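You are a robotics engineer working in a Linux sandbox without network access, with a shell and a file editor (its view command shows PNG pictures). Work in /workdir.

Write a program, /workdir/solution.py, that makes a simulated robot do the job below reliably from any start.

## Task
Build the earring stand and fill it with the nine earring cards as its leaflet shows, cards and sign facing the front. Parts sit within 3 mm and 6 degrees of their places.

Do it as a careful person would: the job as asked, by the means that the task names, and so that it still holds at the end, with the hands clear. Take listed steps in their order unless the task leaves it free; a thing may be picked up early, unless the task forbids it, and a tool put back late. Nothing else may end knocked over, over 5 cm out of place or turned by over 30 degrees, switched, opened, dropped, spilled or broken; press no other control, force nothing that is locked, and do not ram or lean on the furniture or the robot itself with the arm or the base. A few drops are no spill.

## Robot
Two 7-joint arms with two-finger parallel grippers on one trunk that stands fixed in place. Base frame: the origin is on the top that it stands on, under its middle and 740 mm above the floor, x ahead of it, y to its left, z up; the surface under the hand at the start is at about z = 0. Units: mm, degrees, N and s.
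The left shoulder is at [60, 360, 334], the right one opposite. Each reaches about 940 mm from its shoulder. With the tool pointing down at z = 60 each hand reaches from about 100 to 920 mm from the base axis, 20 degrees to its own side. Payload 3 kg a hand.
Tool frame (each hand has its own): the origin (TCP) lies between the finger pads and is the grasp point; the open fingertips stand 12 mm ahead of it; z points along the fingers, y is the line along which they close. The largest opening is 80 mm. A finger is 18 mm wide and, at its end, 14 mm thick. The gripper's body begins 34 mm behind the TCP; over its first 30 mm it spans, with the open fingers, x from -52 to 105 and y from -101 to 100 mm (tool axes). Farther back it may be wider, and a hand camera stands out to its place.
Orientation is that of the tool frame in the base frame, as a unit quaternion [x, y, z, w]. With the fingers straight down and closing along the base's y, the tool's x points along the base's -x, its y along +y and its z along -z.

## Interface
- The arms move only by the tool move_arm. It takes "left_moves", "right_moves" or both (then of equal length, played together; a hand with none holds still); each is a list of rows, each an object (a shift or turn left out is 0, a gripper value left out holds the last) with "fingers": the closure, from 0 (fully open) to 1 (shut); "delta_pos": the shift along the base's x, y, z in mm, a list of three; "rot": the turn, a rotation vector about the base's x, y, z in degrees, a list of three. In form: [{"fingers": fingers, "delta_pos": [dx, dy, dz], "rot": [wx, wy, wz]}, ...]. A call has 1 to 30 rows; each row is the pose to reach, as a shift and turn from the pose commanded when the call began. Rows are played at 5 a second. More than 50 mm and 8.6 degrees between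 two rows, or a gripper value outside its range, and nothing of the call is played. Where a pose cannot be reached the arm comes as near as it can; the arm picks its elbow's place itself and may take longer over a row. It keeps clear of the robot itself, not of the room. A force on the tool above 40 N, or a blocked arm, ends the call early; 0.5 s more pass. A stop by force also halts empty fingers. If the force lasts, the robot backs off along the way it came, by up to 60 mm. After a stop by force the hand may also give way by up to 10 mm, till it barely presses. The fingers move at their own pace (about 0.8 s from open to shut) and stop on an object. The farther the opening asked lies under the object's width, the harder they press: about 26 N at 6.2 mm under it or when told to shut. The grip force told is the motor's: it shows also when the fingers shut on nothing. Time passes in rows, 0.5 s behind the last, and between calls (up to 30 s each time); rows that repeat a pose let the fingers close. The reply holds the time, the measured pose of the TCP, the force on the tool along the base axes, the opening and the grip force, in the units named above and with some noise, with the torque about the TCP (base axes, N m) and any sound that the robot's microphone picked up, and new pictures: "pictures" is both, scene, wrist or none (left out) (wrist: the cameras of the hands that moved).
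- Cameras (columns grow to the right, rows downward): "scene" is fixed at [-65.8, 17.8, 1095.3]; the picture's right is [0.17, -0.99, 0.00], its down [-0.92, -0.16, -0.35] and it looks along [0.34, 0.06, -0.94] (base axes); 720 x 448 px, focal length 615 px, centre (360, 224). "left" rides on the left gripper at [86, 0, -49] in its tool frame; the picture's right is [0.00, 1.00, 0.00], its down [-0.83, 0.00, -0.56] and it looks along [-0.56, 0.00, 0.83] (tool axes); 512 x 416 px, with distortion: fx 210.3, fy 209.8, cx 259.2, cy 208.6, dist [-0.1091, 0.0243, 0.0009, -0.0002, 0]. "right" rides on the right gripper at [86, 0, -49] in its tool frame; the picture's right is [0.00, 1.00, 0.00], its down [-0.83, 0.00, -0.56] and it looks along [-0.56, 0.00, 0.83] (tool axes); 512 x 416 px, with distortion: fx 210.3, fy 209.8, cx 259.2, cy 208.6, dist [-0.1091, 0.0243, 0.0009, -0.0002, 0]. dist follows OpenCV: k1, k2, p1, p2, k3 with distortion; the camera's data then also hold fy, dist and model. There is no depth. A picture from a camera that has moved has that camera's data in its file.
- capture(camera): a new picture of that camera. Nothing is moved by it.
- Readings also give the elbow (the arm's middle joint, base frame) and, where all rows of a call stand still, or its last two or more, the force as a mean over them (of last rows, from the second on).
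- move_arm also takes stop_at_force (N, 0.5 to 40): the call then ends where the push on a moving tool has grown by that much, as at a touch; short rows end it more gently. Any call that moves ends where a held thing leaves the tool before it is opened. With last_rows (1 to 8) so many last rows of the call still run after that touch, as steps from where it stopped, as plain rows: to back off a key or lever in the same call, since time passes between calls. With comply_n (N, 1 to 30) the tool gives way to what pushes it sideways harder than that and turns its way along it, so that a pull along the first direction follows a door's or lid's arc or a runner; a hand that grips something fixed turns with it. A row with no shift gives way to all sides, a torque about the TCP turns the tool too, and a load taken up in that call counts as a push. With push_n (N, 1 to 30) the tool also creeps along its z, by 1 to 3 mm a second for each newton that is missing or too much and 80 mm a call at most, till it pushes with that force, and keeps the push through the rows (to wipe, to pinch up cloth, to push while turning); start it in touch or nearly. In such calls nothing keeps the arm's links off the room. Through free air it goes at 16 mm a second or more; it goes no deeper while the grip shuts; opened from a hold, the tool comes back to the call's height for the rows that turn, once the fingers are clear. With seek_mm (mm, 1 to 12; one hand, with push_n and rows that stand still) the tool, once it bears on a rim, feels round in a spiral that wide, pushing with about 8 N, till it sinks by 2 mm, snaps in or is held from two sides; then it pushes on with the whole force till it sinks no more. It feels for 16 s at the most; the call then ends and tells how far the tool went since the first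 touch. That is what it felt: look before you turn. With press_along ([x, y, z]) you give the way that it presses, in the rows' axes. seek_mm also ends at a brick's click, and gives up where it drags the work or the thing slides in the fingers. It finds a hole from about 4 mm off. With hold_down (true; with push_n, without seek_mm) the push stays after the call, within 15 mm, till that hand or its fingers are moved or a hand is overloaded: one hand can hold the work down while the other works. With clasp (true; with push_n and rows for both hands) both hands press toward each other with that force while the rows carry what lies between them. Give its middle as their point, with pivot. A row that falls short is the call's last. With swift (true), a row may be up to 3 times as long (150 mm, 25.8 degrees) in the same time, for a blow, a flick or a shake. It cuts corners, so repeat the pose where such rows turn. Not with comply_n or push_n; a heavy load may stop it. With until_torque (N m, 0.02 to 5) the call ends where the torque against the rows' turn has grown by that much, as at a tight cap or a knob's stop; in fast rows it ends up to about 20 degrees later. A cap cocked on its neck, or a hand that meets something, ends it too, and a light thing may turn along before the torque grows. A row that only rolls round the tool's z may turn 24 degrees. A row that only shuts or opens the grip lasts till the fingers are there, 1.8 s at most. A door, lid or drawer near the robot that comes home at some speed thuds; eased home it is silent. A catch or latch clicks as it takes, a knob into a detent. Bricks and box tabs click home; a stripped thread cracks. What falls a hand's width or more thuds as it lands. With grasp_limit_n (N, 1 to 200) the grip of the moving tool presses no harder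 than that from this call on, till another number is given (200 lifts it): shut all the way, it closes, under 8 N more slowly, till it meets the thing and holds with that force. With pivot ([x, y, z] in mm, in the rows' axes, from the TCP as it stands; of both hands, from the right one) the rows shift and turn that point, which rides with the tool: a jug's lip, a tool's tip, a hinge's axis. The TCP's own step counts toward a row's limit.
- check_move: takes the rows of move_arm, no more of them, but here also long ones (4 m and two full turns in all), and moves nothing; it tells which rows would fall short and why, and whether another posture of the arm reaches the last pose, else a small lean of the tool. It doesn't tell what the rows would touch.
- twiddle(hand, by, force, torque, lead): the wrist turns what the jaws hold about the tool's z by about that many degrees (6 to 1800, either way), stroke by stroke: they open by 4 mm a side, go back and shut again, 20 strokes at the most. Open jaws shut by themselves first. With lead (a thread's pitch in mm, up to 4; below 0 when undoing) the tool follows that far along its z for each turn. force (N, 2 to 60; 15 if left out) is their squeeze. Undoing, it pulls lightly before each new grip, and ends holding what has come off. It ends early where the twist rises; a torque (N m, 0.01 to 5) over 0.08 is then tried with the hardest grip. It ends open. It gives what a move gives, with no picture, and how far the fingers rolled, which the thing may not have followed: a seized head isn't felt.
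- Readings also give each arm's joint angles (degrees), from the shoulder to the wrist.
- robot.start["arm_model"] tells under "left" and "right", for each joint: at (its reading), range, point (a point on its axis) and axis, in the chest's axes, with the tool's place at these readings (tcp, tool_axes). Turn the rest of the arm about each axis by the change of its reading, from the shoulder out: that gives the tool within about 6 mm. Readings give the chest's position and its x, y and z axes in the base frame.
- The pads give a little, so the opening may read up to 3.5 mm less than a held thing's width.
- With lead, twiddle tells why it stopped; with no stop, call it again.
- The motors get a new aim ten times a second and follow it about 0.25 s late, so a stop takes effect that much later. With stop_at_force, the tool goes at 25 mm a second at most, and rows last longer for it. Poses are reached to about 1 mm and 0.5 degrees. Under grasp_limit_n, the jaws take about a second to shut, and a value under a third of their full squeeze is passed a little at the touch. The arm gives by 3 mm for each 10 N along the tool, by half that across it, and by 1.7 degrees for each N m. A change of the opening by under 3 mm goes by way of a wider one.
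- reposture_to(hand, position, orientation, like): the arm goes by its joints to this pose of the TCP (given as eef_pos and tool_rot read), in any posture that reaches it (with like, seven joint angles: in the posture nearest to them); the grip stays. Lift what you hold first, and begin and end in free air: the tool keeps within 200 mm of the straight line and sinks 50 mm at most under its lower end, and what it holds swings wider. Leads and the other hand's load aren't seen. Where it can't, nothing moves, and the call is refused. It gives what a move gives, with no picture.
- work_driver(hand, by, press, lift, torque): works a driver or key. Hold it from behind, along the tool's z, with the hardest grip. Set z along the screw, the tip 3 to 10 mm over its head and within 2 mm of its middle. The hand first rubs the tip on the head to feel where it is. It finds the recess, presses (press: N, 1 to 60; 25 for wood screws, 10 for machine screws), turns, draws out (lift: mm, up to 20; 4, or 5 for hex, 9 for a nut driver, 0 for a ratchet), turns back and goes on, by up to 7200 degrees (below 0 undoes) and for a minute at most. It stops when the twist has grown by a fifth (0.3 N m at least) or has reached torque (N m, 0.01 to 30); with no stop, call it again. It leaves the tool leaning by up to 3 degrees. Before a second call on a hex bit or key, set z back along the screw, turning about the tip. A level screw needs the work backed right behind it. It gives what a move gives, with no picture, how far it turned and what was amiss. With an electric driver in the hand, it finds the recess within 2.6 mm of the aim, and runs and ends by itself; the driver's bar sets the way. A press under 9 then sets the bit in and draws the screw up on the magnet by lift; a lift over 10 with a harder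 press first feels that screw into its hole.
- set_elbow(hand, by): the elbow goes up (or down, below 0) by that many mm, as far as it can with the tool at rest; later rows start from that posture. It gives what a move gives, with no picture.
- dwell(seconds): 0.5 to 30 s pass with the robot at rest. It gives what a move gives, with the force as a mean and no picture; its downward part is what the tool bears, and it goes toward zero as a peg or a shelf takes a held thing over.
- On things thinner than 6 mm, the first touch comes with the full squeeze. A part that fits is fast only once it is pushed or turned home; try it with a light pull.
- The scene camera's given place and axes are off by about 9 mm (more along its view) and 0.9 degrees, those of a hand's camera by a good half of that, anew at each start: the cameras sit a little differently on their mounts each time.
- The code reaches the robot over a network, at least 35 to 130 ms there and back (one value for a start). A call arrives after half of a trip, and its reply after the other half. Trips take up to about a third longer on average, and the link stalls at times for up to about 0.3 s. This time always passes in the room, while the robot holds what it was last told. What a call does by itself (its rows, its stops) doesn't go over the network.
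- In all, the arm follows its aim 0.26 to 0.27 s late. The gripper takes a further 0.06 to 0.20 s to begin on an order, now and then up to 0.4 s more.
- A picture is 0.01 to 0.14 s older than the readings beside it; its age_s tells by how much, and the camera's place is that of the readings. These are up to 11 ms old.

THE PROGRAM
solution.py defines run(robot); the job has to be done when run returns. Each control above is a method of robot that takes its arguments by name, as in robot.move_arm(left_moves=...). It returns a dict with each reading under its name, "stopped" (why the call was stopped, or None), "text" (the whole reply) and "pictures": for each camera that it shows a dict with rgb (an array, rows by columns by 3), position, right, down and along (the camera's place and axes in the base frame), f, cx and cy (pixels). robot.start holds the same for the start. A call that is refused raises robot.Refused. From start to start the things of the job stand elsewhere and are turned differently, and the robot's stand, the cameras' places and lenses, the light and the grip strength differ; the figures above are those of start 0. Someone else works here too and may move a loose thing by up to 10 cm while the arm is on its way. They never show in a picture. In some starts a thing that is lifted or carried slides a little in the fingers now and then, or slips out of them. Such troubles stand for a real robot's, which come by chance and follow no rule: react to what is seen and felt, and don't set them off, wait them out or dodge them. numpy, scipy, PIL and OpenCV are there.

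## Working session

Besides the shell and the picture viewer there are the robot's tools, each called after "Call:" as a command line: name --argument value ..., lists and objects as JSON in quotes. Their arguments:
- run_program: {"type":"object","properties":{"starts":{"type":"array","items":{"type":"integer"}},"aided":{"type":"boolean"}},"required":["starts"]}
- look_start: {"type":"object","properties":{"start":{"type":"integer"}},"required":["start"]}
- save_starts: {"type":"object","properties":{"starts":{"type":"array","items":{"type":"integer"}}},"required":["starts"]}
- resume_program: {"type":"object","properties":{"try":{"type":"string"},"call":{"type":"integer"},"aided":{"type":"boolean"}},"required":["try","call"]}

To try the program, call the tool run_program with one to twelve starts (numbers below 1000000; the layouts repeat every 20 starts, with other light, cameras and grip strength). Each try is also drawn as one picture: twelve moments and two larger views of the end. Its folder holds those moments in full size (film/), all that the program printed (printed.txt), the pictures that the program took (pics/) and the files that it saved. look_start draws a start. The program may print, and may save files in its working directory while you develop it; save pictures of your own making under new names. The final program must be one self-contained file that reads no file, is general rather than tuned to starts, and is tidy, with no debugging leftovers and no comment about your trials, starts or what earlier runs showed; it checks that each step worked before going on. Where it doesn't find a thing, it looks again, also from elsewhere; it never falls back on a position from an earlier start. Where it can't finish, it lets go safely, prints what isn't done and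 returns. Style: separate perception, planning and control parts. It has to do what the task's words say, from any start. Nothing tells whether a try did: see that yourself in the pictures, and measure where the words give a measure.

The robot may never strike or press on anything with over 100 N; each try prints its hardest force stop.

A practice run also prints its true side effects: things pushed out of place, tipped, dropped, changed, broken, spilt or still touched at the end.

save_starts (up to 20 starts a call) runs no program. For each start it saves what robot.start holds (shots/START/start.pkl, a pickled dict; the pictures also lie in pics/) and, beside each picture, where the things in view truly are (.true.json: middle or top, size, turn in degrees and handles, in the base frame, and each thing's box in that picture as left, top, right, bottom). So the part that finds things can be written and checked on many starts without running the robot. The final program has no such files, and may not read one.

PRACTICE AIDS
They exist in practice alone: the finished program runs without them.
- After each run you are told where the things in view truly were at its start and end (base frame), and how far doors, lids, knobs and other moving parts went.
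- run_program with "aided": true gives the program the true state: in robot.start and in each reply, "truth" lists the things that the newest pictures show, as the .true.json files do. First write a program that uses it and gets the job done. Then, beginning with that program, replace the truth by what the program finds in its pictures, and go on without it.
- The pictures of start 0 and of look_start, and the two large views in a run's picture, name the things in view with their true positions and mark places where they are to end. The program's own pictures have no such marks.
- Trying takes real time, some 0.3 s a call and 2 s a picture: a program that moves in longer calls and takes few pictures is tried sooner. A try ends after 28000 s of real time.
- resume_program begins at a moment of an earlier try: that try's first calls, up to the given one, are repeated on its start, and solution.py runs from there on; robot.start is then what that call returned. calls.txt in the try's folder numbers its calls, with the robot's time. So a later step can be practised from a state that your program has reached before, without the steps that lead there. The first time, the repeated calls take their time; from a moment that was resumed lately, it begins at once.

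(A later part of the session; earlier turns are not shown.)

Call:
run_program --starts '[3,4,5,8,9,10,16,17,19,21,26,31]' --aided true

```text
start 3: the program ran to its end; ended at 789 s after 485 calls; force stops 0; side effects: ds card01 is still touched; picture: runs/017_start3/film.png
truly, at the start (base frame, mm): stepped cheek middle [325.0, -94.0, 66.0], turned -86.0 degrees; sign post middle [425.0, -88.0, 112.0], turned -86.0 degrees; stepped cheek middle [328.0, -138.0, 66.0], turned -86.0 degrees; sign post middle [428.0, -132.0, 112.0], turned -86.0 degrees; slotted rail middle [242.0, -202.0, 10.0], turned 4.0 degrees; slotted rail middle [316.0, -250.0, 10.0], turned 0.0 degrees; slotted rail middle [312.0, -334.0, 10.0], turned -17.0 degrees; earring sign middle [448.0, 297.0, 18.0], turned -102.0 degrees; pink drop earring card middle [251.0, 337.0, 38.0], turned -102.0 degrees; daisy earring card middle [263.0, 395.0, 38.0], turned -102.0 degrees; pink drop earring card middle [295.0, 328.0, 38.0], turned -102.0 degrees; daisy earring card middle [307.0, 385.0, 38.0], turned -102.0 degrees; yellow hoop earring card middle [239.0, 279.0, 38.0], turned -102.0 degrees; daisy earring card middle [351.0, 376.0, 38.0], turned -102.0 degrees; yellow hoop earring card middle [283.0, 270.0, 38.0], turned -102.0 degrees; pink drop earring card middle [339.0, 319.0, 38.0], turned -102.0 degrees
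truly, at the end (base frame, mm): stepped cheek middle [322.0, 177.0, 66.0], turned -90.0 degrees; sign post middle [425.0, -88.0, 112.0], turned -86.0 degrees; stepped cheek middle [322.0, -17.0, 66.0], turned -90.0 degrees; sign post middle [428.0, -132.0, 112.0], turned -86.0 degrees; slotted rail middle [274.0, 80.0, 55.0], turned -90.0 degrees; slotted rail middle [368.0, 80.0, 123.0], turned 90.0 degrees; slotted rail middle [321.0, 80.0, 89.0], turned 90.0 degrees; earring sign middle [448.0, 297.0, 18.0], turned -102.0 degrees; pink drop earring card middle [250.0, 337.0, 38.0], turned -101.0 degrees; daisy earring card middle [267.0, 82.0, 107.0], turned -89.0 degrees; pink drop earring card middle [270.0, 139.0, 87.0], turned -90.0 degrees; daisy earring card middle [317.0, 22.0, 121.0], turned -90.0 degrees; yellow hoop earring card middle [238.0, 279.0, 38.0], turned -101.0 degrees; daisy earring card middle [317.0, 140.0, 121.0], turned -90.0 degrees; yellow hoop earring card middle [364.0, 140.0, 155.0], turned -90.0 degrees; pink drop earring card middle [364.0, 80.0, 155.0], turned -90.0 degrees
the right hand did not get through
the right hand did not get through
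the right hand did not get through

start 4: the program ran to its end; ended at 832 s after 500 calls; force stops 0; side effects: ds card00 is still touched; picture: runs/017_start4/film.png
truly, at the start (base frame, mm): stepped cheek middle [361.0, -244.0, 66.0], turned -96.0 degrees; sign post middle [460.0, -254.0, 112.0], turned -96.0 degrees; stepped cheek middle [356.0, -288.0, 66.0], turned -96.0 degrees; sign post middle [456.0, -298.0, 112.0], turned -96.0 degrees; slotted rail middle [363.0, -353.0, 10.0], turned 4.0 degrees; slotted rail middle [355.0, -396.0, 10.0], turned 0.0 degrees; slotted rail middle [269.0, -477.0, 10.0], turned 9.0 degrees; earring sign middle [418.0, 157.0, 18.0], turned -83.0 degrees; pink drop earring card middle [181.0, 209.0, 38.0], turned -113.0 degrees; daisy earring card middle [204.0, 264.0, 38.0], turned -113.0 degrees; pink drop earring card middle [222.0, 192.0, 38.0], turned -113.0 degrees; daisy earring card middle [245.0, 246.0, 38.0], turned -113.0 degrees; yellow hoop earring card middle [158.0, 155.0, 38.0], turned -113.0 degrees; daisy earring card middle [287.0, 228.0, 38.0], turned -113.0 degrees; yellow hoop earring card middle [199.0, 138.0, 38.0], turned -113.0 degrees; pink drop earring card middle [264.0, 174.0, 38.0], turned -113.0 degrees
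truly, at the end (base frame, mm): stepped cheek middle [322.0, 27.0, 66.0], turned -90.0 degrees; sign post middle [460.0, -254.0, 112.0], turned -96.0 degrees; stepped cheek middle [322.0, -167.0, 66.0], turned -90.0 degrees; sign post middle [456.0, -298.0, 112.0], turned -96.0 degrees; slotted rail middle [322.0, -70.0, 89.0], turned 90.0 degrees; slotted rail middle [275.0, -70.0, 55.0], turned 90.0 degrees; slotted rail middle [369.0, -70.0, 123.0], turned 90.0 degrees; earring sign middle [418.0, 157.0, 18.0], turned -83.0 degrees; pink drop earring card middle [346.0, 194.0, 345.0], turned 114.0 degrees; daisy earring card middle [203.0, 264.0, 38.0], turned -113.0 degrees; pink drop earring card middle [270.0, -11.0, 87.0], turned -90.0 degrees; daisy earring card middle [317.0, -129.0, 121.0], turned -90.0 degrees; yellow hoop earring card middle [317.0, -69.0, 121.0], turned -90.0 degrees; daisy earring card middle [317.0, -11.0, 121.0], turned -90.0 degrees; yellow hoop earring card middle [365.0, -128.0, 155.0], turned -90.0 degrees; pink drop earring card middle [369.0, -70.0, 155.0], turned -90.0 degrees
no hand can bring a part to the place of the middle card on the bottom rail
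no hand can bring a part to the place of the middle card on the bottom rail
no hand can bring a part to the place of the middle card on the bottom rail

start 5: the program ran to its end; ended at 200 s after 114 calls; force stops 0; side effects: ds block tipped; ds cheek1 is still touched; picture: runs/017_start5/film.png
truly, at the start (base frame, mm): stepped cheek middle [322.0, -245.0, 66.0], turned -92.0 degrees; sign post middle [422.0, -247.0, 112.0], turned -92.0 degrees; stepped cheek middle [321.0, -289.0, 66.0], turned -92.0 degrees; sign post middle [421.0, -291.0, 112.0], turned -92.0 degrees; slotted rail middle [382.0, -356.0, 10.0], turned -2.0 degrees; slotted rail middle [351.0, -403.0, 10.0], turned 1.0 degrees; slotted rail middle [393.0, -481.0, 10.0], turned 17.0 degrees; earring sign middle [407.0, 199.0, 18.0], turned -103.0 degrees; pink drop earring card middle [192.0, 205.0, 38.0], turned -87.0 degrees; daisy earring card middle [190.0, 264.0, 38.0], turned -87.0 degrees; pink drop earring card middle [237.0, 207.0, 38.0], turned -87.0 degrees; daisy earring card middle [235.0, 266.0, 38.0], turned -87.0 degrees; yellow hoop earring card middle [195.0, 146.0, 38.0], turned -87.0 degrees; daisy earring card middle [280.0, 268.0, 38.0], turned -87.0 degrees; yellow hoop earring card middle [240.0, 148.0, 38.0], turned -87.0 degrees; pink drop earring card middle [282.0, 209.0, 38.0], turned -87.0 degrees
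truly, at the end (base frame, mm): stepped cheek middle [323.0, -135.0, 35.0], turned -90.0 degrees; sign post middle [423.0, -91.0, 38.0], turned -111.0 degrees; stepped cheek middle [323.0, -145.0, 97.0], turned -90.0 degrees; sign post middle [422.0, -97.0, 80.0], turned -148.0 degrees; slotted rail middle [382.0, -356.0, 10.0], turned -2.0 degrees; slotted rail middle [351.0, -403.0, 10.0], turned 1.0 degrees; slotted rail middle [393.0, -481.0, 10.0], turned 17.0 degrees; earring sign middle [407.0, 199.0, 18.0], turned -103.0 degrees; pink drop earring card middle [192.0, 205.0, 38.0], turned -87.0 degrees; daisy earring card middle [190.0, 264.0, 38.0], turned -87.0 degrees; pink drop earring card middle [237.0, 207.0, 38.0], turned -87.0 degrees; daisy earring card middle [235.0, 266.0, 38.0], turned -87.0 degrees; yellow hoop earring card middle [195.0, 146.0, 38.0], turned -87.0 degrees; daisy earring card middle [280.0, 268.0, 38.0], turned -87.0 degrees; yellow hoop earring card middle [240.0, 148.0, 38.0], turned -87.0 degrees; pink drop earring card middle [282.0, 209.0, 38.0], turned -87.0 degrees

start 8: the program ran to its end; ended at 823 s after 474 calls; force stops 0; side effects: none; picture: runs/017_start8/film.png
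truly, at the start (base frame, mm): stepped cheek middle [281.0, -202.0, 66.0], turned -91.0 degrees; sign post middle [381.0, -203.0, 112.0], turned -91.0 degrees; stepped cheek middle [281.0, -246.0, 66.0], turned -91.0 degrees; sign post middle [381.0, -247.0, 112.0], turned -91.0 degrees; slotted rail middle [350.0, -298.0, 10.0], turned -3.0 degrees; slotted rail middle [236.0, -352.0, 10.0], turned 3.0 degrees; slotted rail middle [392.0, -427.0, 10.0], turned -18.0 degrees; earring sign middle [442.0, 261.0, 18.0], turned -87.0 degrees; pink drop earring card middle [275.0, 216.0, 38.0], turned -81.0 degrees; daisy earring card middle [266.0, 274.0, 38.0], turned -81.0 degrees; pink drop earring card middle [320.0, 223.0, 38.0], turned -81.0 degrees; daisy earring card middle [310.0, 281.0, 38.0], turned -81.0 degrees; yellow hoop earring card middle [285.0, 157.0, 38.0], turned -81.0 degrees; daisy earring card middle [355.0, 288.0, 38.0], turned -81.0 degrees; yellow hoop earring card middle [329.0, 165.0, 38.0], turned -81.0 degrees; pink drop earring card middle [364.0, 230.0, 38.0], turned -81.0 degrees
truly, at the end (base frame, mm): stepped cheek middle [322.0, 77.0, 66.0], turned -90.0 degrees; sign post middle [400.0, 40.0, 112.0], turned -91.0 degrees; stepped cheek middle [322.0, -117.0, 66.0], turned -90.0 degrees; sign post middle [400.0, -80.0, 112.0], turned -60.0 degrees; slotted rail middle [353.0, -297.0, 10.0], turned -4.0 degrees; slotted rail middle [322.0, -20.0, 89.0], turned 90.0 degrees; slotted rail middle [275.0, -19.0, 55.0], turned 90.0 degrees; earring sign middle [400.0, -20.0, 216.0], turned -90.0 degrees; pink drop earring card middle [270.0, -78.0, 87.0], turned -90.0 degrees; daisy earring card middle [270.0, -19.0, 87.0],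 turned -90.0 degrees; pink drop earring card middle [270.0, 39.0, 87.0], turned -90.0 degrees; daisy earring card middle [317.0, -79.0, 121.0], turned -90.0 degrees; yellow hoop earring card middle [285.0, 157.0, 38.0], turned -81.0 degrees; daisy earring card middle [317.0, 39.0, 121.0], turned -90.0 degrees; yellow hoop earring card middle [329.0, 164.0, 38.0], turned -81.0 degrees; yellow hoop earring card middle [317.0, -20.0, 121.0], turned -90.0 degrees

start 9: the program ran to its end; ended at 317 s after 187 calls; force stops 0; side effects: ds rail0 is still touched; picture: runs/017_start9/film.png
truly, at the start (base frame, mm): stepped cheek middle [301.0, -247.0, 66.0], turned -91.0 degrees; sign post middle [401.0, -248.0, 112.0], turned -91.0 degrees; stepped cheek middle [300.0, -291.0, 66.0], turned -91.0 degrees; sign post middle [400.0, -292.0, 112.0], turned -91.0 degrees; slotted rail middle [295.0, -345.0, 10.0], turned -6.0 degrees; slotted rail middle [355.0, -396.0, 10.0], turned 0.0 degrees; slotted rail middle [326.0, -478.0, 10.0], turned -23.0 degrees; earring sign middle [433.0, 207.0, 18.0], turned 115.0 degrees; pink drop earring card middle [196.0, 205.0, 38.0], turned -97.0 degrees; daisy earring card middle [203.0, 263.0, 38.0], turned -97.0 degrees; pink drop earring card middle [240.0, 199.0, 38.0], turned -97.0 degrees; daisy earring card middle [247.0, 258.0, 38.0], turned -97.0 degrees; yellow hoop earring card middle [189.0, 146.0, 38.0], turned -97.0 degrees; daisy earring card middle [292.0, 253.0, 38.0], turned -97.0 degrees; yellow hoop earring card middle [234.0, 141.0, 38.0], turned -97.0 degrees; pink drop earring card middle [285.0, 194.0, 38.0], turned -97.0 degrees
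truly, at the end (base frame, mm): stepped cheek middle [322.0, 27.0, 66.0], turned -90.0 degrees; sign post middle [401.0, -248.0, 112.0], turned -91.0 degrees; stepped cheek middle [322.0, -167.0, 66.0], turned -90.0 degrees; sign post middle [400.0, -292.0, 112.0], turned -91.0 degrees; slotted rail middle [296.0, -346.0, 46.0], turned -6.0 degrees; slotted rail middle [322.0, -69.0, 89.0], turned -90.0 degrees; slotted rail middle [275.0, -70.0, 55.0], turned 90.0 degrees; earring sign middle [433.0, 207.0, 18.0], turned 115.0 degrees; pink drop earring card middle [196.0, 205.0, 38.0], turned -97.0 degrees; daisy earring card middle [203.0, 263.0, 38.0], turned -97.0 degrees; pink drop earring card middle [240.0, 199.0, 38.0], turned -97.0 degrees; daisy earring card middle [247.0, 258.0, 38.0], turned -97.0 degrees; yellow hoop earring card middle [189.0, 146.0, 38.0], turned -97.0 degrees; daisy earring card middle [292.0, 253.0, 38.0], turned -97.0 degrees; yellow hoop earring card middle [234.0, 141.0, 38.0], turned -97.0 degrees; pink drop earring card middle [285.0, 194.0, 38.0], turned -97.0 degrees

start 10: the program ran to its end; ended at 691 s after 391 calls; force stops 0; side effects: ds card10 is still touched; picture: runs/017_start10/film.png
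truly, at the start (base frame, mm): stepped cheek middle [422.0, -197.0, 66.0], turned -92.0 degrees; sign post middle [522.0, -201.0, 112.0], turned -92.0 degrees; stepped cheek middle [420.0, -241.0, 66.0], turned -92.0 degrees; sign post middle [520.0, -245.0, 112.0], turned -92.0 degrees; slotted rail middle [414.0, -305.0, 10.0], turned -2.0 degrees; slotted rail middle [356.0, -351.0, 10.0], turned 3.0 degrees; slotted rail middle [319.0, -436.0, 10.0], turned -6.0 degrees; earring sign middle [474.0, 196.0, 18.0], turned -98.0 degrees; pink drop earring card middle [285.0, 240.0, 38.0], turned -75.0 degrees; daisy earring card middle [269.0, 297.0, 38.0], turned -75.0 degrees; pink drop earring card middle [329.0, 252.0, 38.0], turned -75.0 degrees; daisy earring card middle [313.0, 309.0, 38.0], turned -75.0 degrees; yellow hoop earring card middle [301.0, 183.0, 38.0], turned -75.0 degrees; daisy earring card middle [356.0, 321.0, 38.0], turned -75.0 degrees; yellow hoop earring card middle [344.0, 195.0, 38.0], turned -75.0 degrees; pink drop earring card middle [372.0, 264.0, 38.0], turned -75.0 degrees
truly, at the end (base frame, mm): stepped cheek middle [322.0, 77.0, 66.0], turned -90.0 degrees; sign post middle [522.0, -201.0, 112.0], turned -92.0 degrees; stepped cheek middle [322.0, -117.0, 66.0], turned -90.0 degrees; sign post middle [520.0, -245.0, 112.0], turned -92.0 degrees; slotted rail middle [275.0, -20.0, 55.0], turned 90.0 degrees; slotted rail middle [322.0, -20.0, 89.0], turned 90.0 degrees; slotted rail middle [369.0, -20.0, 123.0], turned 90.0 degrees; earring sign middle [474.0, 196.0, 18.0], turned -98.0 degrees; pink drop earring card middle [364.0, -19.0, 155.0], turned -90.0 degrees; daisy earring card middle [320.0, -79.0, 138.0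], turned -88.0 degrees; yellow hoop earring card middle [364.0, -79.0, 155.0], turned -90.0 degrees; daisy earring card middle [318.0, 40.0, 121.0], turned -90.0 degrees; yellow hoop earring card middle [319.0, -20.0, 121.0], turned -90.0 degrees; pink drop earring card middle [371.0, 264.0, 38.0], turned -74.0 degrees; yellow hoop earring card middle [364.0, 40.0, 155.0], turned -90.0 degrees; earring stand base middle [330.0, -20.0, 13.0], turned -90.0 degrees

start 16: the program ran to its end; ended at 585 s after 336 calls; force stops 0; side effects: ds card11 is still touched; picture: runs/017_start16/film.png
truly, at the start (base frame, mm): stepped cheek middle [319.0, -128.0, 66.0], turned -96.0 degrees; sign post middle [418.0, -138.0, 112.0], turned -96.0 degrees; stepped cheek middle [314.0, -172.0, 66.0], turned -96.0 degrees; sign post middle [414.0, -182.0, 112.0], turned -96.0 degrees; slotted rail middle [316.0, -253.0, 10.0], turned -177.0 degrees; slotted rail middle [409.0, -300.0, 10.0], turned -3.0 degrees; slotted rail middle [381.0, -367.0, 10.0], turned -13.0 degrees; earring sign middle [428.0, 306.0, 18.0], turned 104.0 degrees; pink drop earring card middle [250.0, 325.0, 38.0], turned -99.0 degrees; daisy earring card middle [259.0, 383.0, 38.0], turned -99.0 degrees; pink drop earring card middle [294.0, 318.0, 38.0], turned -99.0 degrees; daisy earring card middle [304.0, 376.0, 38.0], turned -99.0 degrees; yellow hoop earring card middle [240.0, 267.0, 38.0], turned -99.0 degrees; daisy earring card middle [348.0, 369.0, 38.0], turned -99.0 degrees; yellow hoop earring card middle [285.0, 260.0, 38.0], turned -99.0 degrees; pink drop earring card middle [339.0, 311.0, 38.0], turned -99.0 degrees
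truly, at the end (base frame, mm): stepped cheek middle [321.0, 188.0, 24.0], turned 90.0 degrees; sign post middle [418.0, -138.0, 112.0], turned -96.0 degrees; stepped cheek middle [322.0, -69.0, 66.0], turned -90.0 degrees; sign post middle [414.0, -181.0, 112.0], turned -96.0 degrees; slotted rail middle [370.0, 21.0, 82.0], turned -90.0 degrees; slotted rail middle [322.0, 27.0, 67.0], turned 90.0 degrees; slotted rail middle [275.0, 29.0, 49.0], turned 90.0 degrees; earring sign middle [428.0, 306.0, 18.0], turned 104.0 degrees; pink drop earring card middle [249.0, 325.0, 38.0], turned -99.0 degrees; daisy earring card middle [258.0, 384.0, 38.0], turned -99.0 degrees; daisy earring card middle [303.0, 376.0, 38.0], turned -99.0 degrees; yellow hoop earring card middle [365.0, -31.0, 171.0], turned -89.0 degrees; yellow hoop earring card middle [342.0, 167.0, 32.0], turned -143.0 degrees; pink drop earring card middle [368.0, 84.0, 86.0], turned 93.0 degrees; yellow hoop earring card middle [328.0, 253.0, 38.0], turned -99.0 degrees; earring stand base middle [330.0, 30.0, 13.0], turned -90.0 degrees

start 17: the program ran to its end; ended at 1487 s after 1008 calls; force stops 0; side effects: none; picture: runs/017_start17/film.png
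truly, at the start (base frame, mm): stepped cheek middle [348.0, -144.0, 66.0], turned -79.0 degrees; sign post middle [446.0, -124.0, 112.0], turned -79.0 degrees; stepped cheek middle [357.0, -187.0, 66.0], turned -79.0 degrees; sign post middle [455.0, -167.0, 112.0], turned -79.0 degrees; slotted rail middle [355.0, -247.0, 10.0], turned 0.0 degrees; slotted rail middle [355.0, -296.0, 10.0], turned 0.0 degrees; slotted rail middle [359.0, -385.0, 10.0], turned -163.0 degrees; earring sign middle [441.0, 305.0, 18.0], turned -90.0 degrees; pink drop earring card middle [237.0, 328.0, 38.0], turned -112.0 degrees; daisy earring card middle [260.0, 383.0, 38.0], turned -112.0 degrees; pink drop earring card middle [279.0, 311.0, 38.0], turned -112.0 degrees; daisy earring card middle [301.0, 366.0, 38.0], turned -112.0 degrees; yellow hoop earring card middle [215.0, 273.0, 38.0], turned -112.0 degrees; daisy earring card middle [343.0, 348.0, 38.0], turned -112.0 degrees; yellow hoop earring card middle [257.0, 256.0, 38.0], turned -112.0 degrees; pink drop earring card middle [321.0, 294.0, 38.0], turned -112.0 degrees
truly, at the end (base frame, mm): stepped cheek middle [322.0, 127.0, 66.0], turned -90.0 degrees; sign post middle [400.0, 90.0, 112.0], turned -60.0 degrees; stepped cheek middle [322.0, -67.0, 66.0], turned -90.0 degrees; sign post middle [400.0, -30.0, 112.0], turned -90.0 degrees; slotted rail middle [322.0, 30.0, 89.0], turned 90.0 degrees; slotted rail middle [275.0, 30.0, 55.0], turned 90.0 degrees; slotted rail middle [369.0, 30.0, 123.0], turned -90.0 degrees; earring sign middle [399.0, 30.0, 216.0], turned -90.0 degrees; pink drop earring card middle [237.0, 328.0, 38.0], turned -112.0 degrees; daisy earring card middle [270.0, 31.0, 87.0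], turned -90.0 degrees; pink drop earring card middle [270.0, 89.0, 87.0], turned -90.0 degrees; daisy earring card middle [318.0, -28.0, 121.0], turned -90.0 degrees; yellow hoop earring card middle [215.0, 273.0, 38.0], turned -112.0 degrees; daisy earring card middle [317.0, 90.0, 121.0], turned -90.0 degrees; yellow hoop earring card middle [364.0, -29.0, 155.0], turned -90.0 degrees; pink drop earring card middle [364.0, 31.0, 155.0], turned -90.0 degrees
the rail has been moved
the rail has been moved
no hand can bring a part to the place of the middle card on the middle rail
no hand can bring a part to the place of the middle card on the middle rail
no hand can bring a part to the place of the middle card on the middle rail
the right hand did not get through
no hand can bring a part to the place of the right card on the bottom rail
no hand can bring a part to the place of the right card on the bottom rail
no hand can bring a part to the place of the right card on the bottom rail

start 19: the program ran to its end; ended at 427 s after 235 calls; force stops 0; side effects: ds cheek1 is still touched; picture: runs/017_start19/film.png
truly, at the start (base frame, mm): stepped cheek middle [365.0, -232.0, 66.0], turned -98.0 degrees; sign post middle [464.0, -246.0, 112.0], turned -98.0 degrees; stepped cheek middle [359.0, -275.0, 66.0], turned -98.0 degrees; sign post middle [458.0, -290.0, 112.0], turned -98.0 degrees; slotted rail middle [358.0, -348.0, 10.0], turned 5.0 degrees; slotted rail middle [192.0, -474.0, 10.0], turned -177.0 degrees; slotted rail middle [535.0, -400.0, 10.0], turned 1.0 degrees; earring sign middle [382.0, 246.0, 18.0], turned -96.0 degrees; pink drop earring card middle [182.0, 211.0, 38.0], turned -121.0 degrees; daisy earring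 card middle [212.0, 261.0, 38.0], turned -121.0 degrees; pink drop earring card middle [221.0, 188.0, 38.0], turned -121.0 degrees; daisy earring card middle [251.0, 238.0, 38.0], turned -121.0 degrees; yellow hoop earring card middle [152.0, 160.0, 38.0], turned -121.0 degrees; daisy earring card middle [290.0, 215.0, 38.0], turned -121.0 degrees; yellow hoop earring card middle [190.0, 137.0, 38.0], turned -121.0 degrees; pink drop earring card middle [259.0, 164.0, 38.0], turned -121.0 degrees
truly, at the end (base frame, mm): stepped cheek middle [322.0, 27.0, 66.0], turned -90.0 degrees; sign post middle [400.0, -10.0, 112.0], turned -72.0 degrees; stepped cheek middle [180.0, -296.0, 66.0], turned -109.0 degrees; sign post middle [400.0, -130.0, 112.0], turned -96.0 degrees; slotted rail middle [358.0, -352.0, 10.0], turned 7.0 degrees; slotted rail middle [192.0, -474.0, 10.0], turned -177.0 degrees; slotted rail middle [535.0, -400.0, 10.0], turned 1.0 degrees; earring sign middle [400.0, -69.0, 216.0], turned -90.0 degrees; pink drop earring card middle [182.0, 211.0, 38.0], turned -121.0 degrees; daisy earring card middle [212.0, 261.0, 38.0], turned -121.0 degrees; pink drop earring card middle [221.0, 188.0, 38.0], turned -121.0 degrees; daisy earring card middle [251.0, 238.0, 38.0], turned -121.0 degrees; yellow hoop earring card middle [152.0, 160.0, 38.0], turned -121.0 degrees; daisy earring card middle [290.0, 215.0, 38.0], turned -121.0 degrees; yellow hoop earring card middle [190.0, 137.0, 38.0], turned -121.0 degrees; pink drop earring card middle [259.0, 165.0, 38.0], turned -121.0 degrees
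the parts block is not to be found
the cheek is not where it was
no hand can bring a part to the place of the right cheek
the post has been moved
the fingers missed the post

start 21: the program ran to its end; ended at 328 s after 185 calls; force stops 0; side effects: ds rail0 is still touched; picture: runs/017_start21/film.png
truly, at the start (base frame, mm): stepped cheek middle [324.0, -238.0, 66.0], turned -100.0 degrees; sign post middle [422.0, -255.0, 112.0], turned -100.0 degrees; stepped cheek middle [316.0, -281.0, 66.0], turned -100.0 degrees; sign post middle [415.0, -298.0, 112.0], turned -100.0 degrees; slotted rail middle [381.0, -353.0, 10.0], turned 2.0 degrees; slotted rail middle [375.0, -408.0, 10.0], turned -9.0 degrees; slotted rail middle [319.0, -500.0, 10.0], turned -6.0 degrees; earring sign middle [420.0, 164.0, 18.0], turned 113.0 degrees; pink drop earring card middle [220.0, 181.0, 38.0], turned -92.0 degrees; daisy earring card middle [222.0, 240.0, 38.0], turned -92.0 degrees; pink drop earring card middle [265.0, 179.0, 38.0], turned -92.0 degrees; daisy earring card middle [267.0, 238.0, 38.0], turned -92.0 degrees; yellow hoop earring card middle [218.0, 122.0, 38.0], turned -92.0 degrees; daisy earring card middle [312.0, 237.0, 38.0], turned -92.0 degrees; yellow hoop earring card middle [263.0, 120.0, 38.0], turned -92.0 degrees; pink drop earring card middle [310.0, 178.0, 38.0], turned -92.0 degrees
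truly, at the end (base frame, mm): stepped cheek middle [322.0, 27.0, 66.0], turned -90.0 degrees; sign post middle [422.0, -255.0, 112.0], turned -100.0 degrees; stepped cheek middle [322.0, -167.0, 66.0], turned -90.0 degrees; sign post middle [415.0, -298.0, 112.0], turned -100.0 degrees; slotted rail middle [380.0, -353.0, 68.0], turned 2.0 degrees; slotted rail middle [275.0, -70.0, 55.0], turned 90.0 degrees; slotted rail middle [322.0, -70.0, 89.0], turned 90.0 degrees; earring sign middle [420.0, 164.0, 18.0], turned 113.0 degrees; pink drop earring card middle [220.0, 181.0, 38.0], turned -92.0 degrees; daisy earring card middle [222.0, 240.0, 38.0], turned -92.0 degrees; pink drop earring card middle [265.0, 179.0, 38.0], turned -92.0 degrees; daisy earring card middle [267.0, 238.0, 38.0], turned -92.0 degrees; yellow hoop earring card middle [218.0, 122.0, 38.0], turned -92.0 degrees; daisy earring card middle [312.0, 237.0, 38.0], turned -92.0 degrees; yellow hoop earring card middle [263.0, 120.0, 38.0], turned -92.0 degrees; pink drop earring card middle [310.0, 178.0, 38.0], turned -92.0 degrees

start 26: the program ran to its end; ended at 953 s after 554 calls; force stops 0; side effects: none; picture: runs/017_start26/film.png
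truly, at the start (base frame, mm): stepped cheek middle [299.0, -186.0, 66.0], turned -59.0 degrees; sign post middle [385.0, -135.0, 112.0], turned -59.0 degrees; stepped cheek middle [322.0, -224.0, 66.0], turned -59.0 degrees; sign post middle [407.0, -172.0, 112.0], turned -59.0 degrees; slotted rail middle [338.0, -410.0, 10.0], turned 179.0 degrees; slotted rail middle [494.0, -202.0, 10.0], turned 103.0 degrees; slotted rail middle [267.0, -341.0, 10.0], turned -9.0 degrees; earring sign middle [456.0, 217.0, 18.0], turned -91.0 degrees; pink drop earring card middle [298.0, 301.0, 38.0], turned -86.0 degrees; daisy earring card middle [294.0, 360.0, 38.0], turned -86.0 degrees; pink drop earring card middle [343.0, 304.0, 38.0], turned -86.0 degrees; daisy earring card middle [339.0, 363.0, 38.0], turned -86.0 degrees; yellow hoop earring card middle [302.0, 242.0, 38.0], turned -86.0 degrees; daisy earring card middle [384.0, 366.0, 38.0], turned -86.0 degrees; yellow hoop earring card middle [347.0, 245.0, 38.0], turned -86.0 degrees; pink drop earring card middle [388.0, 307.0, 38.0], turned -86.0 degrees
truly, at the end (base frame, mm): stepped cheek middle [322.0, 127.0, 66.0], turned -90.0 degrees; sign post middle [400.0, 90.0, 112.0], turned -60.0 degrees; stepped cheek middle [322.0, -67.0, 66.0], turned -90.0 degrees; sign post middle [400.0, -30.0, 112.0], turned -60.0 degrees; slotted rail middle [368.0, 30.0, 123.0], turned -90.0 degrees; slotted rail middle [321.0, 30.0, 89.0], turned 90.0 degrees; slotted rail middle [274.0, 30.0, 55.0], turned 90.0 degrees; earring sign middle [400.0, 30.0, 216.0], turned -90.0 degrees; pink drop earring card middle [270.0, -28.0, 87.0], turned -90.0 degrees; daisy earring card middle [270.0, 31.0, 87.0], turned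 -90.0 degrees; pink drop earring card middle [364.0, 31.0, 155.0], turned -90.0 degrees; daisy earring card middle [317.0, -28.0, 121.0], turned -90.0 degrees; yellow hoop earring card middle [364.0, 90.0, 155.0], turned -90.0 degrees; daisy earring card middle [317.0, 89.0, 121.0], turned -90.0 degrees; yellow hoop earring card middle [317.0, 30.0, 121.0], turned -90.0 degrees; pink drop earring card middle [270.0, 89.0, 87.0], turned -90.0 degrees

start 31: the program ran to its end; ended at 250 s after 162 calls; force stops 0; side effects: none; picture: runs/017_start31/film.png
truly, at the start (base frame, mm): stepped cheek middle [188.0, -125.0, 66.0], turned -81.0 degrees; sign post middle [287.0, -109.0, 112.0], turned -81.0 degrees; stepped cheek middle [195.0, -168.0, 66.0], turned -81.0 degrees; sign post middle [294.0, -153.0, 112.0], turned -81.0 degrees; slotted rail middle [540.0, 16.0, 10.0], turned 65.0 degrees; slotted rail middle [494.0, -152.0, 10.0], turned 175.0 degrees; slotted rail middle [443.0, -222.0, 10.0], turned 1.0 degrees; earring sign middle [410.0, 325.0, 18.0], turned -90.0 degrees; pink drop earring card middle [248.0, 371.0, 38.0], turned -105.0 degrees; daisy earring card middle [264.0, 428.0, 38.0], turned -105.0 degrees; pink drop earring card middle [292.0, 359.0, 38.0], turned -105.0 degrees; daisy earring card middle [307.0, 416.0, 38.0], turned -105.0 degrees; yellow hoop earring card middle [233.0, 314.0, 38.0], turned -105.0 degrees; daisy earring card middle [351.0, 404.0, 38.0], turned -105.0 degrees; yellow hoop earring card middle [276.0, 303.0, 38.0], turned -105.0 degrees; pink drop earring card middle [335.0, 348.0, 38.0], turned -105.0 degrees
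truly, at the end (base frame, mm): stepped cheek middle [272.0, 177.0, 66.0], turned -90.0 degrees; sign post middle [350.0, 140.0, 112.0], turned -60.0 degrees; stepped cheek middle [195.0, -168.0, 66.0], turned -81.0 degrees; sign post middle [350.0, 20.0, 112.0], turned -60.0 degrees; slotted rail middle [540.0, 16.0, 10.0], turned 65.0 degrees; slotted rail middle [494.0, -152.0, 10.0], turned 175.0 degrees; slotted rail middle [443.0, -222.0, 10.0], turned 1.0 degrees; earring sign middle [410.0, 325.0, 18.0], turned -90.0 degrees; pink drop earring card middle [248.0, 371.0, 38.0], turned -105.0 degrees; daisy earring card middle [264.0, 428.0, 38.0], turned -105.0 degrees; pink drop earring card middle [292.0, 359.0, 38.0], turned -105.0 degrees; daisy earring card middle [307.0, 416.0, 38.0], turned -105.0 degrees; yellow hoop earring card middle [233.0, 314.0, 38.0], turned -105.0 degrees; daisy earring card middle [351.0, 404.0, 38.0], turned -105.0 degrees; yellow hoop earring card middle [276.0, 303.0, 38.0], turned -105.0 degrees; pink drop earring card middle [335.0, 348.0, 38.0], turned -105.0 degrees
no hand can bring a part to the place of the right cheek
no hand can bring a part to the place of the right cheek
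no hand can bring a part to the place of the right cheek
no hand can bring a part to the place of the sign
no hand can bring a part to the place of the sign
no hand can bring a part to the place of the sign
```

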